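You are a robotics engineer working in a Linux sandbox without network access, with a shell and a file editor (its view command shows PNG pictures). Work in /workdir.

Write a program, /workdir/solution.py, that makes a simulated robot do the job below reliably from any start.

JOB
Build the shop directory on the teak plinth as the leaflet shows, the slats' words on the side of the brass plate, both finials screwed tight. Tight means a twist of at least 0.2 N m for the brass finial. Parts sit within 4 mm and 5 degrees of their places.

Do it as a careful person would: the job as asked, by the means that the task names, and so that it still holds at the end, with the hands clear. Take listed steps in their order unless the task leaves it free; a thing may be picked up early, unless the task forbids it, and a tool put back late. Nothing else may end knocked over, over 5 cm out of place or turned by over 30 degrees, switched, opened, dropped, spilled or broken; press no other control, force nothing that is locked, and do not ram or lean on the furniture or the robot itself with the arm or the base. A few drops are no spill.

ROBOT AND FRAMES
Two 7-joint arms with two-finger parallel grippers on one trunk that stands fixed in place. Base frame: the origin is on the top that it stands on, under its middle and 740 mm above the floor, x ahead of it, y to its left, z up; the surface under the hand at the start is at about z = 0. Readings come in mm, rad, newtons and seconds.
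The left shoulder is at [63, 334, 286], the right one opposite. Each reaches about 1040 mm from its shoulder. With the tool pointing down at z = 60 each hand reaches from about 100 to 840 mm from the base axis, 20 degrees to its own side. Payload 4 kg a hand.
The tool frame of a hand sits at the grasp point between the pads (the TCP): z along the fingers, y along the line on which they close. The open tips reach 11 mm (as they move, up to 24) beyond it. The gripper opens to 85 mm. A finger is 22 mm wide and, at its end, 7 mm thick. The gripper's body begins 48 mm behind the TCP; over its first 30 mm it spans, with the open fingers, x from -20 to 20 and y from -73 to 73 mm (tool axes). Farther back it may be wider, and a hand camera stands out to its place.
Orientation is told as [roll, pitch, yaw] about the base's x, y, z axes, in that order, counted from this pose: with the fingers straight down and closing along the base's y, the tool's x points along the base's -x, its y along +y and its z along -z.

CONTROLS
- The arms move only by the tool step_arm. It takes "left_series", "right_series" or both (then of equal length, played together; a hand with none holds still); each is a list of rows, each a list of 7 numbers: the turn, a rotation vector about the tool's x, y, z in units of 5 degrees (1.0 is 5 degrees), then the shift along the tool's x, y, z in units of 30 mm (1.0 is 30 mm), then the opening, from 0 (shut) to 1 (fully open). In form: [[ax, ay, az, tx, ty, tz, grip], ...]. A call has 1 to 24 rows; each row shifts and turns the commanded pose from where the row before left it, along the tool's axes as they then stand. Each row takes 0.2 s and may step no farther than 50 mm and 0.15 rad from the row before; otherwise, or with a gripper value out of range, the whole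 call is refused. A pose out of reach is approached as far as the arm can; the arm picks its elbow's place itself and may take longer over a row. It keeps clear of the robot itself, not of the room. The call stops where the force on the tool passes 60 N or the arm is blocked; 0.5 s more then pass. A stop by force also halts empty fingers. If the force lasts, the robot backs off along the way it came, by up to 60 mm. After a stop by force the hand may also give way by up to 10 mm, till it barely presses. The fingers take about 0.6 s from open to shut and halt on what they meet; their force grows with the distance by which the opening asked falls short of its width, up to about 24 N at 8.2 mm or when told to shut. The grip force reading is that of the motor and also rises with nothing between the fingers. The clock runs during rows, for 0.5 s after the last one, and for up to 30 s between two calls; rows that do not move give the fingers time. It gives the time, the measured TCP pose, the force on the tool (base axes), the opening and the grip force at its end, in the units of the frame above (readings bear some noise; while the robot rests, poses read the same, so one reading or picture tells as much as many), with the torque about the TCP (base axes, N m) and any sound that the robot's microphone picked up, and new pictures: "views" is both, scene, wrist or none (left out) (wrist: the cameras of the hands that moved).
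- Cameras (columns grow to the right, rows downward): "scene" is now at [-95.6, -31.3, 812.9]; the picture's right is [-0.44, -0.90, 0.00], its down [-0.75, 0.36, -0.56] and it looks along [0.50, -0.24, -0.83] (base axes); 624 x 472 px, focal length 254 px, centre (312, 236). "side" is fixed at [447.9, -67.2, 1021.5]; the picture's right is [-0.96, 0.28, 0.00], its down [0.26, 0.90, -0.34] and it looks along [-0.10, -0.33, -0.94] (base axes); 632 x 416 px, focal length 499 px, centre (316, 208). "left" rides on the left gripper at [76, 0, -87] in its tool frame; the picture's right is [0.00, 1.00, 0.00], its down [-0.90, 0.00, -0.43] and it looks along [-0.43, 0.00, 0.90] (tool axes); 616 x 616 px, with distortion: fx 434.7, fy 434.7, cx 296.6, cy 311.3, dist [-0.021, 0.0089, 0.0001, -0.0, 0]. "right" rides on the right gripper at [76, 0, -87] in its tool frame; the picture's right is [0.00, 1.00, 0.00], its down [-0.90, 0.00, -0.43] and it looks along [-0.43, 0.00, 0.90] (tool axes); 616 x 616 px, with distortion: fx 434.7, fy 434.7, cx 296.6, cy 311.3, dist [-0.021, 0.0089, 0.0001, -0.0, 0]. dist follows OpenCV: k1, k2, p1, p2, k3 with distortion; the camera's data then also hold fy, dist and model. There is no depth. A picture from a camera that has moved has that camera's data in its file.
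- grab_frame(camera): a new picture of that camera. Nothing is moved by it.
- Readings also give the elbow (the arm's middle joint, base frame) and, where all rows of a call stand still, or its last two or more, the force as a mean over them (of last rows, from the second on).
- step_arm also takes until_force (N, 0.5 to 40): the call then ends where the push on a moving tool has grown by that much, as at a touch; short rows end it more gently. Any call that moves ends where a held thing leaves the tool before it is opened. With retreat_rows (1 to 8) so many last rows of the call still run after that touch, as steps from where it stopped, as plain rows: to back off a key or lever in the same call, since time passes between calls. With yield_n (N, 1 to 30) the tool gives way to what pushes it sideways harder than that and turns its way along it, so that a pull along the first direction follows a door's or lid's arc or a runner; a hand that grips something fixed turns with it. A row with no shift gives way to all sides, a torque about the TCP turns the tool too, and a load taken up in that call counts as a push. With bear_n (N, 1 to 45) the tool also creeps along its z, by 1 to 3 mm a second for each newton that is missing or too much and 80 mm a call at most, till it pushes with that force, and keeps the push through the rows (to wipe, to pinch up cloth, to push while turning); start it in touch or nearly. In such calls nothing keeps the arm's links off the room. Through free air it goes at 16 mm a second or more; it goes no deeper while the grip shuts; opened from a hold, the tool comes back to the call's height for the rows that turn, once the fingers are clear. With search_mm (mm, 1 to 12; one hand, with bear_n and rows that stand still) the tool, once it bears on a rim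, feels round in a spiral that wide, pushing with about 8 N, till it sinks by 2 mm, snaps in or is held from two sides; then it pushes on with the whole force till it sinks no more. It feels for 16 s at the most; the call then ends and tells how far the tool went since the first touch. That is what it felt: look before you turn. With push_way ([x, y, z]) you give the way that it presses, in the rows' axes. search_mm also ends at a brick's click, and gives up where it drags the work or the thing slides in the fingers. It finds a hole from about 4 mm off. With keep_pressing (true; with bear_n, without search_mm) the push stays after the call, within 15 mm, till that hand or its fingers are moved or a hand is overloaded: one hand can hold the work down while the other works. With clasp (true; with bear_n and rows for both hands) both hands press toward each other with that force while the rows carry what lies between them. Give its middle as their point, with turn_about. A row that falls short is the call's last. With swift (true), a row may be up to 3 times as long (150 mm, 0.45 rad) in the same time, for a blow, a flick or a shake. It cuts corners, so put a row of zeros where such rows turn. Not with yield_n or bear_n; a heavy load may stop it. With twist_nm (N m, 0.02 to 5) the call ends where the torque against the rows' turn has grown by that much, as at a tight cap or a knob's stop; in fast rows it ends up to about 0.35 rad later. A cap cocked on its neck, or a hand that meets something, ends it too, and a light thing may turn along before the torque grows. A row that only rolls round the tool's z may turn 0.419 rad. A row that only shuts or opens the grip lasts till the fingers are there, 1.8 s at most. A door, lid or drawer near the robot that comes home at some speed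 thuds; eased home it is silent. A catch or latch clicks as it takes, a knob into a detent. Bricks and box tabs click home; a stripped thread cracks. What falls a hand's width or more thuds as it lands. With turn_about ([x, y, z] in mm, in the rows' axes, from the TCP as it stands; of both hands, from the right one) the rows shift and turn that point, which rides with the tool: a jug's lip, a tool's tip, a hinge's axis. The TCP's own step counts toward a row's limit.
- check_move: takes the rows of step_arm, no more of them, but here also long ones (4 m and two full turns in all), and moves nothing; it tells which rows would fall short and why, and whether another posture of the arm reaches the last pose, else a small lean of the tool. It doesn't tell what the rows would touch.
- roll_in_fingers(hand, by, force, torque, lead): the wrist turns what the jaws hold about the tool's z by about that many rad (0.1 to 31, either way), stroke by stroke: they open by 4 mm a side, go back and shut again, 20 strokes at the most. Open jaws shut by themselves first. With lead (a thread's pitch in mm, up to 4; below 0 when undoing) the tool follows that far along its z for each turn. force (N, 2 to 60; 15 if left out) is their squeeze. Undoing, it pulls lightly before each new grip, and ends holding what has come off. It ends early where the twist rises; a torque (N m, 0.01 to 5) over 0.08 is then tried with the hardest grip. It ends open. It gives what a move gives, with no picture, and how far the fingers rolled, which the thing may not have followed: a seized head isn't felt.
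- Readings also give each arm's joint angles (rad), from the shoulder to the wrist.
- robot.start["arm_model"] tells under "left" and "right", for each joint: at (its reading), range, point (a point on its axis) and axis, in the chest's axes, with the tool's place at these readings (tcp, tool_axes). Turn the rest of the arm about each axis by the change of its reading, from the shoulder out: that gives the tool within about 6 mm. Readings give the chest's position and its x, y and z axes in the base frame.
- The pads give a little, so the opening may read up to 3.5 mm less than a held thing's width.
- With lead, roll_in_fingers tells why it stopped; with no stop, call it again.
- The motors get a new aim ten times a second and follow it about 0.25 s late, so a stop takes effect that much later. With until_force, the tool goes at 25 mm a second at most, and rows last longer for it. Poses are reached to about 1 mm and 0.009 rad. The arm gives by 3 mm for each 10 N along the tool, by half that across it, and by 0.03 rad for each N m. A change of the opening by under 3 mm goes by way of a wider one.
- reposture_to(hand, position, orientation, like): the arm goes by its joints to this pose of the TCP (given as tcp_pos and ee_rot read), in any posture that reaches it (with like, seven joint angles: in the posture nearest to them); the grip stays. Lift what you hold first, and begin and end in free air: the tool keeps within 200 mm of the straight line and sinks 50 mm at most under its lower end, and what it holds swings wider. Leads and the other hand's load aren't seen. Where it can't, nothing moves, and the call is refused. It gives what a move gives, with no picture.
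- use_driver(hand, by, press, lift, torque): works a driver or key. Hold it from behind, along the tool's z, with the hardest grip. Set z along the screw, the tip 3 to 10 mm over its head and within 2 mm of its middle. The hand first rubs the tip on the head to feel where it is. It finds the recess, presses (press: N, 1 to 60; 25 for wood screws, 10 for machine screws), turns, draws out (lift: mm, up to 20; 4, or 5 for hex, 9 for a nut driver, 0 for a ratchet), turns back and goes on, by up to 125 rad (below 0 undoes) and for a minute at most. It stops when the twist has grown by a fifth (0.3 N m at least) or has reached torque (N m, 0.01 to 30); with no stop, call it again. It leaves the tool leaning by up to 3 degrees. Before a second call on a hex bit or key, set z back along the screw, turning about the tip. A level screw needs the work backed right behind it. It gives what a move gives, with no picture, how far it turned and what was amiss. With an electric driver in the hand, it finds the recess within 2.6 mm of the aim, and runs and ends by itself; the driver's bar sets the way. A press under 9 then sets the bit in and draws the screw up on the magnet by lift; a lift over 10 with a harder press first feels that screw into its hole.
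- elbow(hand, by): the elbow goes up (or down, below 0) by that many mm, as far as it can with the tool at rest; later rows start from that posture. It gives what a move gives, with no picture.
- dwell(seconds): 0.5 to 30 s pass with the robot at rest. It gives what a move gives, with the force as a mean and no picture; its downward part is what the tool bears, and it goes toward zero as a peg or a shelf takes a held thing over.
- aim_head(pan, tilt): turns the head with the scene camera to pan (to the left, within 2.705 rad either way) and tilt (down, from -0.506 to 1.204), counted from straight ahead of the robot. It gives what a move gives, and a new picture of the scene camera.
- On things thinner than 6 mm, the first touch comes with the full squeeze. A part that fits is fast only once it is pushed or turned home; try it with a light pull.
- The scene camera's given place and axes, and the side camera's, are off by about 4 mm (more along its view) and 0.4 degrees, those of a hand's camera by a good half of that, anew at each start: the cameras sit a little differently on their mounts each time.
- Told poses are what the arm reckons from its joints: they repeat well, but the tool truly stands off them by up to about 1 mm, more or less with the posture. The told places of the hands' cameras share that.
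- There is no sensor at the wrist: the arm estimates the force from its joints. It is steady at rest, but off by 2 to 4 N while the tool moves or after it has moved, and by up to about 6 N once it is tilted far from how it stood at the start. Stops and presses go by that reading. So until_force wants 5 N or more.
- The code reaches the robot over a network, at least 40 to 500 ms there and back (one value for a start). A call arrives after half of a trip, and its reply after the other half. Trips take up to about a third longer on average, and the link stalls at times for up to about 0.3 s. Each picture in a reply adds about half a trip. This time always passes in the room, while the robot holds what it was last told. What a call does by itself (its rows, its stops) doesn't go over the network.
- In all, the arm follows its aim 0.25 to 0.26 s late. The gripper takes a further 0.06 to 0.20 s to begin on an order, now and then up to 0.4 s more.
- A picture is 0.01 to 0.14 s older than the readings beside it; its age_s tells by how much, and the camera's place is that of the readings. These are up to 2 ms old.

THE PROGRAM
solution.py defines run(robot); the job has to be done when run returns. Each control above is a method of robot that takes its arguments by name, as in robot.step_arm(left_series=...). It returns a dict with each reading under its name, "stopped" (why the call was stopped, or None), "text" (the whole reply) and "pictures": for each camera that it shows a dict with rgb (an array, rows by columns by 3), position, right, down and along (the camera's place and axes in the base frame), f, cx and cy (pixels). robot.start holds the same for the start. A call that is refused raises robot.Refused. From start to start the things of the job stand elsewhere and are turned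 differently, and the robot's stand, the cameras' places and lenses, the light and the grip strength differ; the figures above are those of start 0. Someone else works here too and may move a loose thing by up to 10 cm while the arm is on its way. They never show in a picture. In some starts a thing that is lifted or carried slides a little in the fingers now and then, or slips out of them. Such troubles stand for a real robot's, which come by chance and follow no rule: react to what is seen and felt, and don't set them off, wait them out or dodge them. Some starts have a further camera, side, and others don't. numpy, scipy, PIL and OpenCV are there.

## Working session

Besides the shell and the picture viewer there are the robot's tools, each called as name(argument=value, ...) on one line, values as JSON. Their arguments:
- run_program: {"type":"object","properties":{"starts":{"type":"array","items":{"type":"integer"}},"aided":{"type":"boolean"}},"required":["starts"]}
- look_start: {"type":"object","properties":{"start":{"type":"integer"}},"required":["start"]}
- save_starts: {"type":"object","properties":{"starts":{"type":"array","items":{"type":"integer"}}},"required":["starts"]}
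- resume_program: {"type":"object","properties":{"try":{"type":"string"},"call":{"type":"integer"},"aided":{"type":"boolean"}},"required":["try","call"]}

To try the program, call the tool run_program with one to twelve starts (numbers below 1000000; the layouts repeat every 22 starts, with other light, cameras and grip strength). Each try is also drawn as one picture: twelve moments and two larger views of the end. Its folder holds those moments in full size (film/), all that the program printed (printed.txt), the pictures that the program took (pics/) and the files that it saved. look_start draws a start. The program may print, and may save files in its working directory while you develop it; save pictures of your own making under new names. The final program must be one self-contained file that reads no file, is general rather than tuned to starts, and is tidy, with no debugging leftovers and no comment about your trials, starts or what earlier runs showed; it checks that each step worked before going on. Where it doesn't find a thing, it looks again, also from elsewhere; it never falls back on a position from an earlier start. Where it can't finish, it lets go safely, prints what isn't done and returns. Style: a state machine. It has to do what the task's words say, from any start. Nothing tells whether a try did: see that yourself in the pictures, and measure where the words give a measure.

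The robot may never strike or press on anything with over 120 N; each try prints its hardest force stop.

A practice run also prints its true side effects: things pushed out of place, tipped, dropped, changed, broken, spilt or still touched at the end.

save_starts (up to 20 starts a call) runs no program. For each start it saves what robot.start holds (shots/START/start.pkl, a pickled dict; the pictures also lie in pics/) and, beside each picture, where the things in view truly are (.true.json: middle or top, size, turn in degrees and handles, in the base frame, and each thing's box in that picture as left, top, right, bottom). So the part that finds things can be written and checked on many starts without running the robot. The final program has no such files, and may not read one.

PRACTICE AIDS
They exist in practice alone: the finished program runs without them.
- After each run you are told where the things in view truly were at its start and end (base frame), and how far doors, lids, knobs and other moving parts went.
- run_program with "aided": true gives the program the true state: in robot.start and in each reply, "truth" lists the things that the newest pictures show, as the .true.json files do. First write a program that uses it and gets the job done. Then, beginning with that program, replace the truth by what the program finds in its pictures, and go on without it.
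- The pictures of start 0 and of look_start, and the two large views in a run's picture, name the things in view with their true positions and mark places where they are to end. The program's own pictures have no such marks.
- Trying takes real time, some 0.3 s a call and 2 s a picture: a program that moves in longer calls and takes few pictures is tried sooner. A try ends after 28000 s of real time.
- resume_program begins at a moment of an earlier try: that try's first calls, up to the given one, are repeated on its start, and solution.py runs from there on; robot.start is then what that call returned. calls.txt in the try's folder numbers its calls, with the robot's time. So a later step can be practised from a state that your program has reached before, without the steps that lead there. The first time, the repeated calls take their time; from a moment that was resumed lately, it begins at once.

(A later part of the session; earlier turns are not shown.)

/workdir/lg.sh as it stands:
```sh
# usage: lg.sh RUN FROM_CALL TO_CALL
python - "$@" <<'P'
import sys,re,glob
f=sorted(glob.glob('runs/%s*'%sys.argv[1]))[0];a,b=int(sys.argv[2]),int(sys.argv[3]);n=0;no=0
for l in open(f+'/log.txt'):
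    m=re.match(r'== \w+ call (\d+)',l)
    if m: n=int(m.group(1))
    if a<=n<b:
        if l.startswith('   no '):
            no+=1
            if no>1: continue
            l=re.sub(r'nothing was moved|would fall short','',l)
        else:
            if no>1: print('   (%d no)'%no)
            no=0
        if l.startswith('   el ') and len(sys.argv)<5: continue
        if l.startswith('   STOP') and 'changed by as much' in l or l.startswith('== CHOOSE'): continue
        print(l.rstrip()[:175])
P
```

```bash
cd /workdir
cp -r src old/src_021; sh lg.sh 021_start2 0 320
```

```text
== TAKE_STOCK call 0 t=0 cpu=1
  SURVEY
   view 0 call 4 left [206.5  26.  449.5] lean34 roll-0
   view 1 call 25 right [  32.8 -673.7  450. ] lean34 roll-0
   view 2 call 25 right [  32.8 -673.7  450. ] lean34 roll-0
   view 3 call 25 right [  32.8 -673.7  450. ] lean34 roll-0
   view 4 call 25 right [  32.8 -673.7  450. ] lean34 roll-0
   view 5 call 25 right [  32.8 -673.7  450. ] lean34 roll-0
  stock plinth [ 325.8 -378.4   19.5] y148.9 t0.0 +z
  stock slat rack [153.8 -75.8   8.5] y-140.3 t0.0 +z
  stock post holder [ 680.4 -555.5   16. ] y135.2 t0.0 +z
  stock first post [ 642.8 -519.3  100. ] y40.5 t0.0 +z
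  stock second post [ 699.3 -576.8  100. ] y43.3 t0.0 +z
  stock blue slat [135.1 -89.1  21. ] y130.0 t0.0 +z
  stock yellow slat [  69.8 -143.4   21. ] y130.5 t0.0 +z
  stock green slat [231.6  -8.8  21. ] y130.4 t0.0 +z
  stock white slat [166.7 -62.4  21. ] y129.9 t0.0 +z
  stock red slat [ 103.9 -118.    21. ] y129.9 t0.0 +z
  stock black slat [199.1 -35.8  21. ] y130.1 t0.0 +z
  stock top rail [ 459.4 -696.1    7. ] y151.4 t0.0 +z
  stock first finial [ 541.4 -462.5   12. ] y0.8 t0.0 +z
  stock second finial [ 503.5 -531.1   12. ] y-2.6 t0.0 +z
== FIND_PLINTH call 27 t=42 cpu=7
   view 6 call 31 right [ 339.4 -310.3  234.8] lean9 roll65
   view 7 call 36 right [ 289.3 -438.2  234.8] lean9 roll-85
  fit plinth [ 322.3 -375.9   19.5] y154.1 t0.0 +z m0.76 from [ 325.8 -378.4   19.5] y148.9 t0.0 +z TRUE d[ 1.3  1.1 -0.5] y-26 t0
== LOCATE call 36 t=63 cpu=7 first post
   view 8 call 39 right [ 638.6 -505.5  261.1] lean6 roll-53
   view 9 call 43 right [ 631.1 -528.4  261.4] lean6 roll53
  fit first post [ 643.7 -520.1  100.9] y-45.7 t0.0 +z m0.81 from [ 642.8 -519.3  100. ] y40.5 t0.0 +z TRUE d[ 0.7 -0.1  0.4] y-45 t0
== PLAN call 43 t=73 cpu=8 first post
== FIT call 44 t=73 cpu=8 first post
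  pick right first post grasp [ 0.  0. 80.] lean0
   view 10 call 47 right [ 643.3 -520.5  240.6] lean0 roll62
   push 50 [ 644.  -520.2  180.9] short 0.0 F [ 0.9  1.  -1. ]
  picked 52 22.0
   view 11 call 56 right [ 246.  -352.2  234.6] lean0 roll70
   view 12 call 58 right [ 249.2 -346.   234.5] lean0 roll68
   view 13 call 60 right [ 252.8 -339.2  235.4] lean0 roll65
   load share 0.93 d [-0.2 -0.7 -1. ] [-0.3  0.1 -0. ]
   plinth [ 321.8 -376.9   19.5] y-25.8 t0.0 +z
   push 62 [ 251.4 -341.5  213.9] short 6.8 F [ 1.  -1.6 -2. ]
   view 14 call 67 right [ 245.3 -353.7  236.1] lean1 roll71
   view 15 call 69 right [ 248.8 -346.8  235.4] lean1 roll69
   view 16 call 71 right [ 252.  -340.7  236.5] lean1 roll67
   load share 0.92 d [-0.  -0.  -0.1] [ 0.  0. -0.]
   plinth [ 321.7 -376.9   19.5] y-25.7 t0.0 +z
   push 73 [ 250.4 -341.8  207.2] short 0.1 F [ 0.5  0.2 -3. ]
   push 74 [ 250.8 -342.   184.3] short 5.8 F [ 0.1  0.8 -2. ]
== LOCATE call 76 t=112 cpu=9 first post
   view 17 call 81 right [ 242.5 -330.5  262. ] lean6 roll-50
   view 18 call 84 right [ 241.6 -354.3  262.2] lean6 roll51
  fit first post [ 250.5 -341.9  103.7] y-25.8 t0.0 +z m0.88 from [ 250.6 -342.6  102.4] y-25.7 t0.0 +z TRUE d[0.5 0.1 0.2] y-26 t0
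## 84 The first post is in place.
== LOCATE call 84 t=125 cpu=10 second post
   view 19 call 89 right [ 691.7 -551.1  258.8] lean5 roll-58
   view 20 call 93 right [ 657.1 -532.8  224.4] lean45 roll-41
  fit second post [ 699.9 -576.7   99.6] y-45.2 t0.0 +z m0.92 from [ 699.3 -576.8  100. ] y43.3 t0.0 +z TRUE d[-0.1  0.3 -0.9] y-45 t0
== PLAN call 93 t=140 cpu=11 second post
== FIT call 94 t=140 cpu=11 second post
  pick right second post grasp [ 0.  0. 80.] lean0
   view 21 call 99 right [ 699.5 -576.4  239.8] lean0 roll66
   push 102 [ 699.5 -577.3  179.9] short 0.3 F [ 0.8  0.  -0.8]
  picked 104 22.0
   view 22 call 109 right [ 397.6 -400.3  235. ] lean0 roll-105
   view 23 call 111 right [ 394.4 -406.7  234.6] lean0 roll-103
   view 24 call 113 right [ 392.6 -412.5  235. ] lean0 roll-102
   load share 0.90 d [ 0.  -0.9 -1.3] [ 0.2 -0.2  0.1]
   plinth [ 321.1 -376.9   21.5] y-25.5 t0.0 +z
   push 115 [ 391.8 -412.6  213.1] short 3.8 F [0.  0.1 5.2]
   view 25 call 120 right [ 397.  -401.2  238.4] lean0 roll-104
   view 26 call 122 right [ 393.5 -407.4  237.9] lean0 roll-103
   view 27 call 124 right [ 390.2 -414.3  238.6] lean0 roll-101
   load share 0.58 d [-0.3  2.7 -2.1] [ 3.8  0.3 -0. ]
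   plinth [ 320.9 -376.9   22.4] y-25.5 t0.0 +z
   push 126 [ 390.2 -414.9  212.3] short 0.2 F [-0.3  0.3 -2.8]
   push 127 [ 390.6 -415.1  212.3] short 28.8 F [-1.1 -0.3 -0.7]
   view 28 call 132 right [ 394.7 -403.8  241. ] lean4 roll-100
   view 29 call 134 right [ 392.9 -410.2  240.6] lean4 roll-99
   view 30 call 136 right [ 390.2 -415.7  241.1] lean4 roll-98
   load share 0.57 d [ 0.1 -0.2 -4. ] [ 0.9  0.  -0. ]
   plinth [ 320.8 -377.3   23. ] y-25.2 t0.0 +z
   push 138 [ 388.9 -418.3  217. ] short 0.4 F [ 0.2  1.4 -1.5]
   push 139 [ 389.5 -417.8  212. ] short 24.0 F [ 0.3 -0.4 -1.4]
   view 31 call 144 right [ 394.4 -405.   245.6] lean5 roll-98
   view 32 call 146 right [ 392.1 -411.4  245.5] lean5 roll-98
   view 33 call 148 right [ 389.3 -417.2  246.3] lean5 roll-97
   load share 0.49 d [-0.9  5.4  2.1] [1.8 0.4 0.1]
   plinth [ 320.9 -377.3   23.2] y-25.1 t0.0 +z
   push 150 [ 391.6 -411.3  214.7] short -0.0 F [-0.7 -0.4 -3. ]
   push 151 [ 391.7 -412.9  212.7] short 26.6 F [-0.8  0.2 -0.9]
   view 34 call 156 right [ 395.8 -402.9  243.8] lean6 roll-98
   view 35 call 158 right [ 393.7 -408.7  243.6] lean7 roll-96
   view 36 call 160 right [ 390.1 -415.5  243.2] lean7 roll-95
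   load share 0.44 d [-0.2  3.6  1.8] [ 0.9  0.1 -0. ]
   plinth [ 320.9 -377.3   23.3] y-25.0 t0.0 +z
   push 162 [ 390.6 -410.7  212.7] short -0.3 F [-0.1 -0.4 -2.8]
   push 163 [ 390.3 -410.7  212.7] short 28.4 F [-0.5 -0.3 -1.4]
   view 37 call 168 right [ 396.9 -400.2  242.2] lean8 roll-97
   view 38 call 170 right [ 393.9 -406.2  242. ] lean8 roll-96
   view 39 call 172 right [ 390.4 -413.1  241.7] lean7 roll-95
   load share 0.44 d [-0.7  5.2 18.9] [2.4 0.4 0.2]
   plinth [ 321.  -377.3   22.9] y-24.9 t0.0 +z
   push 174 [ 394.7 -410.8  211.9] short 18.1 F [ 0.6 -1.  -2.4]
## 175 Trouble: the second post does not go into its socket.
== RECOVER call 175 t=236 cpu=13 second post
  put right [ 335. -545.   94.] y-135.0 t0.0 +z lean10
   push 180 [ 333.6 -544.1  172.4] short 14.9 F [ 1.8 -1.4 -4.8]
== FIND_PLINTH call 182 t=247 cpu=13 second post
   view 40 call 186 right [ 291.  -440.4  238.1] lean9 roll-79
   view 41 call 191 right [ 326.7 -307.5  238.4] lean9 roll69
  fit plinth [ 320.7 -374.9   22.9] y-25.7 t0.0 +z m0.64 from [ 321.  -377.3   22.9] y-24.9 t0.0 +z TRUE d[-0.3  2.1  2.9] y-26 t0
== LOCATE call 191 t=262 cpu=14 second post
   view 42 call 196 right [ 335.8 -530.4  254.8] lean6 roll-52
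   view 43 call 199 right [ 321.2 -549.2  254.6] lean6 roll52
  fit second post [ 433.4 -585.9   11. ] y154.9 t0.0 -x m0.99 from [ 335. -545.   94.] y-135.0 t0.0 +z TRUE d[ 1.7 -0.1  0. ] y-117 t90
   view 44 call 202 right [ 434.3 -616.   181.7] lean6 roll-49
   view 45 call 207 right [ 443.2 -556.6  181.2] lean6 roll97
  fit second post [ 432.7 -585.7   11. ] y154.9 t0.0 -x m0.99 from [ 433.4 -585.9   11. ] y154.9 t0.0 -x TRUE d[0.9 0.  0. ] y-117 t90
== PLAN call 207 t=292 cpu=16 second post
== REGRASP call 207 t=292 cpu=16 second post
  pick right second post grasp [-14.1   0.   11. ] lean38
   view 46 call 213 right [ 474.8 -607.4   72.3] lean38 roll5
   push 216 [ 440.5 -591.    25.7] short 0.3 F [ 1.2  0.4 -0.7]
  picked 218 22.0
  put right [ 335. -545.   94.] y-90.0 t0.0 +z lean52
   push 222 [ 334.7 -531.2  105.5] short 1.5 F [-0.2  0.6  2.1]
== LOCATE call 224 t=322 cpu=16 second post
   view 47 call 230 right [ 335.6 -528.   249.6] lean6 roll-52
   view 48 call 233 right [ 318.8 -550.3  249.3] lean6 roll53
  fit second post [ 335.4 -546.8   94.6] y-179.9 t0.0 +z m0.87 from [ 335. -545.   94.] y-90.0 t0.0 +z TRUE d[0.4 0.2 0.1] y-180 t0
== PLAN call 233 t=337 cpu=17 second post
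== FIT call 234 t=337 cpu=17 second post
  pick right second post grasp [ 0.  0. 80.] lean0
   view 49 call 237 right [ 335.4 -547.   234.3] lean0 roll-52
   push 240 [ 334.9 -546.9  174.9] short 0.3 F [ 0.9 -0.6 -1.8]
  picked 242 22.0
   view 50 call 246 right [ 397.3 -398.4  238.8] lean0 roll-105
   view 51 call 248 right [ 394.4 -404.1  238.8] lean0 roll-104
   view 52 call 250 right [ 390.6 -410.6  238.3] lean0 roll-103
   load share 0.64 d [-0.   0.9 -3.4] [ 1.8 -0.1  0.1]
   plinth [ 321.3 -376.8   22.2] y-25.4 t0.0 +z
   push 252 [ 391.8 -412.6  213.6] short 1.5 F [ 0.7 -0.9  1.3]
   view 53 call 257 right [ 396.3 -401.4  240.8] lean2 roll-102
   view 54 call 259 right [ 393.9 -407.1  240.8] lean2 roll-102
   view 55 call 261 right [ 391.  -413.4  241.6] lean2 roll-101
   load share 0.59 d [-0.6  2.9  1.4] [0.9 0.3 0.1]
   plinth [ 320.8 -377.4   23.2] y-25.7 t0.0 +z
   push 263 [ 392.  -412.1  213.7] short 2.0 F [ 1.5 -1.1  2.3]
   view 56 call 268 right [ 396.6 -401.   240.7] lean3 roll-102
   view 57 call 270 right [ 393.4 -407.4  240.2] lean3 roll-101
   view 58 call 272 right [ 391.6 -413.   240.8] lean3 roll-100
   load share 0.45 d [-0.3  2.2  1. ] [0.7 0.2 0. ]
   plinth [ 320.7 -377.3   23.3] y-25.6 t0.0 +z
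   push 274 [ 390.9 -413.1  213.3] short 2.4 F [ 1.  -0.1  3.6]
   view 59 call 279 right [ 397.2 -399.7  240. ] lean3 roll-102
   view 60 call 281 right [ 393.8 -405.6  240. ] lean3 roll-101
   view 61 call 283 right [ 391.5 -412.5  240.2] lean3 roll-99
   load share 0.46 d [-0.6  3.9  3.1] [0.5 0.3 0.1]
   plinth [ 320.5 -377.4   23.4] y-25.3 t0.0 +z
   push 285 [ 394.  -405.1  214.2] short 6.2 F [ 0.1 -1.3 -2.2]
   view 62 call 290 right [ 398.1 -396.6  237. ] lean4 roll-101
   view 63 call 292 right [ 395.  -402.5  236.8] lean4 roll-100
   view 64 call 294 right [ 392.3 -408.6  237.4] lean4 roll-99
   load share 0.59 d [ 0.3 -3.6 -2.9] [-2.  -0.1 -0.1]
   plinth [ 320.7 -377.6   23.6] y-25.7 t0.0 +z
   push 296 [ 391.5 -408.2  216.5] short 5.5 F [ 0.1  0.  -2.6]
   view 65 call 301 right [ 398.  -398.1  239.9] lean2 roll-103
   view 66 call 303 right [ 395.2 -403.6  240.6] lean2 roll-103
   view 67 call 305 right [ 391.4 -410.8  239.6] lean2 roll-101
   load share 0.52 d [0.1 1.4 0.5] [ 0.5 -0.2 -0.1]
   plinth [ 320.8 -377.1   22.9] y-25.4 t0.0 +z
   push 307 [ 395.5 -408.2  216.4] short 6.7 F [-0.3  1.2  0.1]
## 308 Trouble: the second post does not go into its socket.
== RECOVER call 308 t=416 cpu=19 second post
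  put right [ 335. -545.   94.] y-135.0 t0.0 +z lean3
   push 313 [ 332.  -542.8  177.8] short 4.4 F [-0.3  1.4  8.8]
== FIND_PLINTH call 315 t=428 cpu=19 second post
   view 68 call 319 right [ 291.2 -439.9  238.5] lean9 roll-80
   view 69 call 324 right [ 327.7 -308.1  238.1] lean9 roll69
  fit plinth [ 320.8 -375.    22.9] y-25.7 t0.0 +z m0.62 from [ 320.8 -377.1   22.9] y-25.4 t0.0 +z TRUE d[-0.2  2.   2.9] y-26 t0
```

View /workdir/runs/021_start38/film.png

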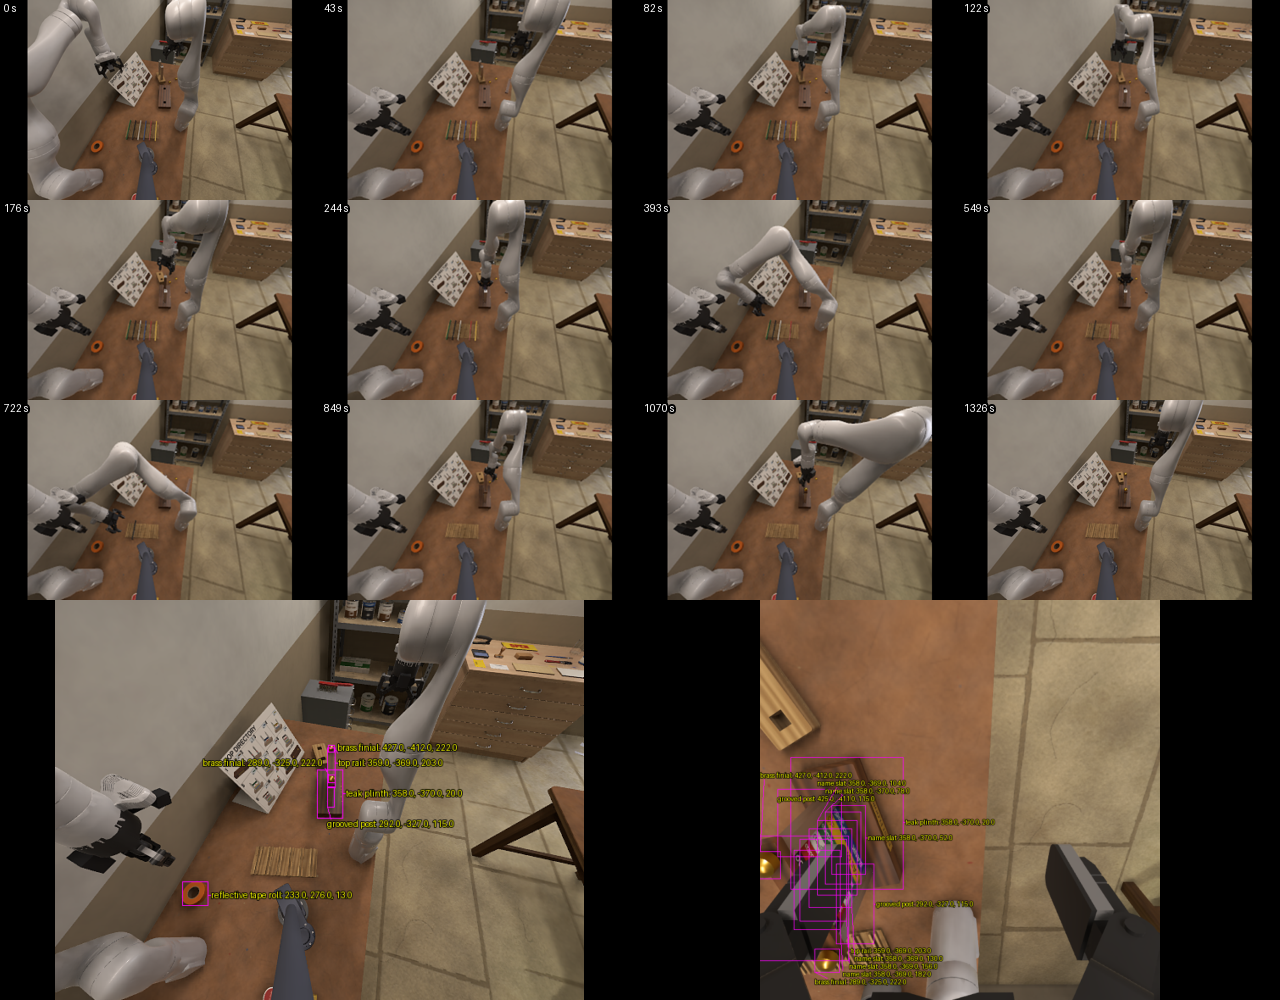

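```bash
cd /workdir && cat dev.py && cat src/b_view.py
```

```text
import glob,pickle,re,zlib,sys,time
for f in sorted(glob.glob('src/*.py')): exec(compile((open('src/a_geom.py').read().split('# ---')[0] if 0 else '')+open(f).read(),f,'exec'))
from mont import mont
D=math.radians
np.set_printoptions(precision=2,suppress=True,linewidth=170)
def stream(f):
    with open(f,'rb') as h:
        while True:
            try: yield pickle.load(h)
            except EOFError: return
PO=lambda x:None if x is None else Pose(*x)
def mk(d):
    v=View.__new__(View);v.rgb=(cv2.imdecode(d['jpg'],1) if 'jpg' in d else d['rgb']).astype(np.float32);v.camera=Pose(*d['cam']);v.tool=Pose(*d['tool']);v.focal=d['focal'];v.centre=d['centre'];v.dist=d['dist']
    v.table_hue=d.get('table_hue',TABLE_HUE);v.tone=cv2.GaussianBlur(np.log(v.rgb+20),(0,0),0.6);v.free=np.ones(v.rgb.shape[:2],np.float32);v.x=d
    if 'free' in d: v.free=d['free'].astype(np.float32)
    else:
        for c in finger_hulls(d['opening']): v.hide(v.tool@c)
    v.things={k:PO(p) for k,p in d.get('things',{}).items()}
    return v
def R(run): return sorted(glob.glob('runs/%s*'%run))[0]
class Views:
    def __init__(s,run): s.d=list(stream(R(run)+'/views.pkl'))
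    def __getitem__(s,i): return [mk(s.d[k]) for k in i] if isinstance(i,(list,tuple,range)) else mk(s.d[i])
    def where(s,**k): return [i for i,d in enumerate(s.d) if all((b in (d[a] or '')) if isinstance(b,str) else d[a]==b for a,b in k.items())]
def snaps(run): return [pickle.loads(zlib.decompress(z)) for z in stream(R(run)+'/snaps.pkl')]
def bgr(v): return np.ascontiguousarray(v.rgb[...,::-1]).astype(np.uint8)
def draw(view,items,scale=1):
    im=bgr(view)
    if scale!=1: im=cv2.resize(im,None,fx=scale,fy=scale,interpolation=cv2.INTER_CUBIC)
    for E,P in items:
        pts=E.points[E.facing(P.inverse()@view.camera.p)][:,::2].reshape(-1,3) if isinstance(E,Edges) else E
        for uv in view.project(P@pts):
            x,y=np.round((uv+.5)*scale-.5).astype(int)
            if 0<=x<im.shape[1] and 0<=y<im.shape[0]: im[y,x]=(0,255,0)
    return im
def crop(v,items,p,half,scale):
    im=draw(v,items,scale);c=(np.clip(v.project(p),0,615)*scale).astype(int);h=int(half*scale)
    im=cv2.copyMakeBorder(im,h,h,h,h,0);return im[c[1]:c[1]+2*h,c[0]:c[0]+2*h].copy()
class FakeRobot:
    Refused=Trouble
    start=pickle.load(open('shots/0/start.pkl','rb'))
def job_of(d):
    job=Job(FakeRobot());by={t.name:t for t in job.room.things}
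    for k,(p,f,r,*e) in d['things'].items(): by[k].pose,by[k].fitted,by[k].read,by[k].handled,by[k].tight=PO(p),f,r,*(e or (1,0))
    for k,v in d['room'].items(): setattr(job.room,k,v)
    job.room.bound=job.room.bound.astype(np.float32)
    if 'explained' in d['room']: job.room.claims={'old':d['room']['explained']}
    for a in job.arms:
        e=d['arms'][a.side];a.mount,a.table_hue,a.grip,a.load,a.held,a.aim,a.shoulder=PO(e['mount']),e['hue'],e['grip'],by.get(e['load']),PO(e['held']),PO(e['aim']),e['shoulder'];a.pose=a.aim
    job.part=by.get(d['part']);job.by=by;return job
def show(P): return 'None' if P is None else '%s y%.1f t%.1f %s'%(np.round(P.p,1),math.degrees(P.yaw),math.degrees(P.tilt),''.join('%s%s'%('+' if v>0 else '-',c) for v,c in zip(P.top,'xyz') if v))
def mapimg(job):
    h=job.room.relief().layers[0];im=cv2.applyColorMap(np.clip(np.sqrt(h/300)*255,0,255).astype(np.uint8),cv2.COLORMAP_TURBO);im[h>1000]=90
    im[(cv2.resize(job.room.table.astype(np.uint8),None,fx=4,fy=4,interpolation=0)==0)&(h==0)]=200
    return np.ascontiguousarray(im[::-1])
cols=dict(bare=(60,60,60),pine=(120,170,170),teak=(30,70,150),white=(255,255,255),black=(120,0,120),red=(0,0,255),yellow=(0,255,255),green=(0,255,0),blue=(255,0,0),brass=(0,160,255))
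def paint(v):
    im=np.zeros(v.rgb.shape,np.float32)
    for k,c in cols.items():
        m=v.maps[k][...,None];im=im*(1-m)+m*np.array(c)
    return im.astype(np.uint8)

# ---------------------------------------------------------------- pictures

CAMERA_TILT = math.asin(0.4304)
CAMERA_MOUNT = Pose([76, 0, -87], np.array([
    [0, 1, 0],
    [-math.cos(CAMERA_TILT), 0, -math.sin(CAMERA_TILT)],
    [-math.sin(CAMERA_TILT), 0, math.cos(CAMERA_TILT)]]).T)

TABLE_HUE = vec(0.31, -0.32)


def above(value, edge, blur=0.03):
    return np.clip((value - edge) / (2 * blur) + 0.5, 0, 1)


def hue_and_level(rgb):
    """The logarithms of red and blue against green, and of green itself."""
    level = np.log(cv2.GaussianBlur(rgb, (0, 0), 0.9) + 4)
    return level[..., [0, 2]] - level[..., 1:2], level[..., 1]


def commonest_hue(hues, guess, reach):
    bins = np.arange(-reach, reach + 0.005, 0.01)
    counts = cv2.GaussianBlur(np.histogram2d(*(hues - guess).T, (bins, bins))[0], (0, 0), 1.5)
    if counts.sum() <= 0.08 * len(hues):
        return guess
    return guess + bins[list(np.unravel_index(counts.argmax(), counts.shape))] + 0.005


def colour_maps(rgb, free, table_hue):
    """How much each pixel looks like each colour, from 0 to 1. The table serves as the grey card."""
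    hue, level = hue_and_level(rgb)
    hue = hue - commonest_hue(hue[free > 0], table_hue, 0.04)
    bare = 1 - above(np.linalg.norm(hue, axis=2), 0.06, 0.015)
    light = level - np.median(level[bare * free >= min(0.5, (bare * free).max())])
    red, blue = hue[..., 0] + TABLE_HUE[0], hue[..., 1] + TABLE_HUE[1]
    grey = 1 - above(np.hypot(red - 0.02, blue), 0.15)
    maps = {
        "bare": bare,
        "grey": grey,
        "white": grey * above(light, 0.1, 0.2),
        "black": grey * (1 - above(light, 0.35, 0.1)),
        "red": above(red, 0.36) * above(blue, -0.2),
        "yellow": above(-blue, 0.45) * (1 - above(red, 0.3)),
        "green": above(-red, 0.1) * (1 - above(blue, 0.0)),
        "blue": above(blue, 0.13) * (1 - above(red, 0.05)),
        "brass": above(-blue - 0.6 * red, 0.38, 0.05) * above(red, 0.05),
        "teak": np.maximum(above(blue, -0.27) * above(-blue, 0.04) * above(red, 0.16) * (1 - above(red, 0.38)),
                           above(red, 0.42) * above(-blue, 0.25) * above(-light, 0.4, 0.1)),
        "pine": above(-hue[..., 0], 0.04, 0.015) * above(hue[..., 0], -0.14) * (1 - above(abs(hue[..., 1]), 0.12)),
        "light": light,
    }
    return {name: np.asarray(image, np.float32) for name, image in maps.items()}


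class View:
    """A picture with its camera. A hand camera's view also knows the tool's pose."""

    def __init__(self, picture, mount=None, opening=None, table_hue=TABLE_HUE):
        self.table_hue = table_hue
        self.rgb = np.asarray(picture["rgb"], np.float32)[..., :3]
        axes = np.array([picture["right"], picture["down"], picture["along"]], float).T
        self.camera = Pose(picture["position"], turn(rotvec_of(axes)))
        self.focal = vec(picture["f"], picture.get("fy", picture["f"]))
        self.centre = vec(picture["cx"], picture["cy"])
        self.dist = np.array(picture.get("dist", np.zeros(5)), float)
        self.tone = cv2.GaussianBlur(np.log(self.rgb + 20), (0, 0), 0.6)
        self.free = np.ones(self.rgb.shape[:2], np.float32)
        if mount is not None:
            self.tool = self.camera @ CAMERA_MOUNT.inverse()
            self.camera = self.tool @ mount
            if opening is not None:
                for corners in finger_hulls(opening):
                    self.hide(self.tool @ corners)

    def maps(self):
        return colour_maps(self.rgb, self.free, self.table_hue)

    def from_tool(self):
        """The same view with the tool's frame in place of the room's."""
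        view = copy.copy(self)
        view.camera = self.tool.inverse() @ self.camera
        return view

    def project(self, points):
        local = (np.asarray(points, float) - self.camera.p) @ self.camera.R
        xy = local[..., :2] / np.maximum(local[..., 2:], 1e-3)
        r2 = np.minimum((xy ** 2).sum(-1, keepdims=True), 4.0)
        return self.centre + self.focal * xy * (1 + self.dist[0] * r2 + self.dist[1] * r2 ** 2)

    def ray(self, pixel):
        bent = (np.asarray(pixel, float) - self.centre) / self.focal
        xy = bent
        for _ in range(3):
            r2 = xy @ xy
            xy = bent / (1 + self.dist[0] * r2 + self.dist[1] * r2 ** 2)
        return unit(self.camera.R @ [xy[0], xy[1], 1])

    def on_level(self, pixel, z):
        ray = self.ray(pixel)
        return self.camera.p + ray * (z - self.camera.p[2]) / ray[2]

    def hide(self, corners):
        """Leaves out of all measurements what a convex body covers."""
        pixels = np.clip(self.project(corners), -5000, 5000).astype(np.int32)
        cv2.fillConvexPoly(self.free, cv2.convexHull(pixels), 0.0)

    def sample(self, image, pixels):
        pixels = np.clip(pixels, -5000, 5000).astype(np.float32)
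        grid = pixels.reshape(-1, pixels.shape[-2], 2)
        values = cv2.remap(image, grid[..., 0], grid[..., 1], cv2.INTER_LINEAR)
        return values.reshape(pixels.shape[:-1] + image.shape[2:])

    def read(self, colour, points):
        """A colour map's values at points in the room, and which of these are in sight."""
        pixels = self.project(points)
        return self.sample(self.maps[colour], pixels), self.sample(self.free, pixels) > 0.99


class Edges:
    """Straight edges of a part, cut into pieces of a few points each."""

    POINTS = 6

    def __init__(self, segments, piece=8.0, dark=0):
        """Each segment is (start, end), followed by the normals of the faces that may show it.

        With dark = 1 the picture is known to get darker along the last normal, with -1 lighter.
        """
        points, along, faces = [], [], []
        for start, end, *normals in segments:
            start, end = np.array(start, float), np.array(end, float)
            count = max(1, round(norm(end - start) / piece))
            share = (np.arange(count * self.POINTS) + 0.5) / (count * self.POINTS)
            points.append((start + share[:, None] * (end - start)).reshape(count, self.POINTS, 3))
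            along += [unit(end - start)] * count
            faces += [[normals[0], normals[-1]] if normals else np.zeros((2, 3))] * count
        self.points = np.concatenate(points)
        self.along = np.array(along)
        self.faces = np.array(faces, float)
        self.darker = dark * self.faces[:, 1]

    def __add__(self, other):
        both = copy.copy(self)
        for name in ("points", "along", "faces", "darker"):
            setattr(both, name, np.concatenate([getattr(self, name), getattr(other, name)]))
        return both

    def facing(self, eye):
        sight = eye - self.points.mean(1)
        sight /= np.linalg.norm(sight, axis=1, keepdims=True)
        return (np.einsum("nkj,nj->nk", self.faces, sight).max(1) > 0.03) | ~self.faces.any((1, 2))


def edge_profiles(view, edges, pose, reach):
    """For each piece in sight: its index, its normal in the picture and the contrast along that."""
    points = pose @ edges.points
    pixels = view.project(points)
    along, darker = (view.project(points.mean(1) + 0.1 * way @ pose.R.T) - view.project(points.mean(1))
                     for way in (edges.along, edges.darker))
    normal = along[:, ::-1] * [1, -1] / (np.linalg.norm(along, axis=1, keepdims=True) + 1e-9)
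    shown = (view.sample(view.free, pixels).min(1) > 0.99) & edges.facing(pose.inverse() @ view.camera.p)
    index = np.flatnonzero(shown)
    offsets = np.arange(-2 * round(reach) - 4, 2 * round(reach) + 5) / 2
    if not len(index):
        return index, normal[index], offsets[2:-2], np.zeros((0, len(offsets) - 4))
    probes = pixels[index, :, None] + normal[index, None, None] * offsets[:, None]
    profile = view.sample(view.tone, probes).mean(1)
    usable = view.sample(view.free, probes).min(1) > 0.99
    step = profile[:, 4:] - profile[:, :-4]
    right_way = np.sign((darker * normal).sum(1))[index, None] * step.sum(2) <= 0
    contrast = np.linalg.norm(step, axis=2) * (usable[:, 4:] & usable[:, :-4] & right_way)
    return index, normal[index], offsets[2:-2], contrast


def edge_score(views, edges, pose, reach=1):
    """How well the pictures bear out the edges at a pose, from 0 to 1."""
    contrast = np.concatenate([edge_profiles(view, edges, pose, reach)[3].max(1, initial=0) for view in views])
    return float(np.tanh(contrast / 0.25).sum() / max(len(contrast), 4))


def fit_edges(views, edges, pose, sigma, reaches=(6, 4, 2, 2), faint=0.04):
    """Pulls a pose onto the edges in the pictures.

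    sigma tells how far each of the six freedoms (along the part's axes) may go; 0 locks it.
    Returns the pose and the share of the pieces in sight that lie on an edge.
    """
    sigma = np.array(sigma, float)
    loose = np.flatnonzero(sigma)
    basis = np.eye(6)[:, loose] * sigma[loose]
    state = np.zeros(len(loose))
    middles = edges.points.mean(1)
    share = 0.0
    for reach in reaches:
        current = pose.nudged(basis @ state)
        slopes, gaps, weights = [], [], []
        for view in views:
            index, normal, offsets, contrast = edge_profiles(view, edges, current, reach)
            if not len(index):
                continue
            inner = contrast[:, 1:-1]
            peaks = (inner >= contrast[:, :-2]) & (inner >= contrast[:, 2:])
            appeal = np.sqrt(inner) * peaks * np.exp(-0.5 * (offsets[1:-1] / reach) ** 2)
            best = appeal.argmax(1) + 1
            before, top, after = (contrast[np.arange(len(index)), best + k] for k in (-1, 0, 1))
            found = (appeal.max(1) > 0) & (top > faint)
            gaps.append(offsets[best] + 0.25 * (after - before) / (2 * top - before - after + 1e-6) * found)
            weights.append(found * np.tanh(top / (4 * faint)))
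            here = view.project(current @ middles[index])
            slopes.append(np.stack([
                ((view.project(pose.nudged(basis @ (state + 0.01 * e)) @ middles[index]) - here)
                 * normal).sum(1) / 0.01 for e in np.eye(len(loose))], 1))
        if not gaps:
            return pose, 0.0
        slopes, gaps, weights = np.concatenate(slopes), np.concatenate(gaps), np.concatenate(weights)
        step = np.zeros(len(loose))
        for scale in np.geomspace(reach, max(0.5, reach / 6), 8):
            trust = weights / (1 + ((gaps - slopes @ step) / scale) ** 2) ** 2 / 0.5 ** 2
            step = np.linalg.solve(slopes.T @ (slopes * trust[:, None]) + np.eye(len(loose)),
                                   slopes.T @ (trust * gaps) - state)
        state += step
        share = float(((np.abs(gaps - slopes @ step) < 1.0) & (weights > 0)).mean())
    return pose.nudged(basis @ state), share
```

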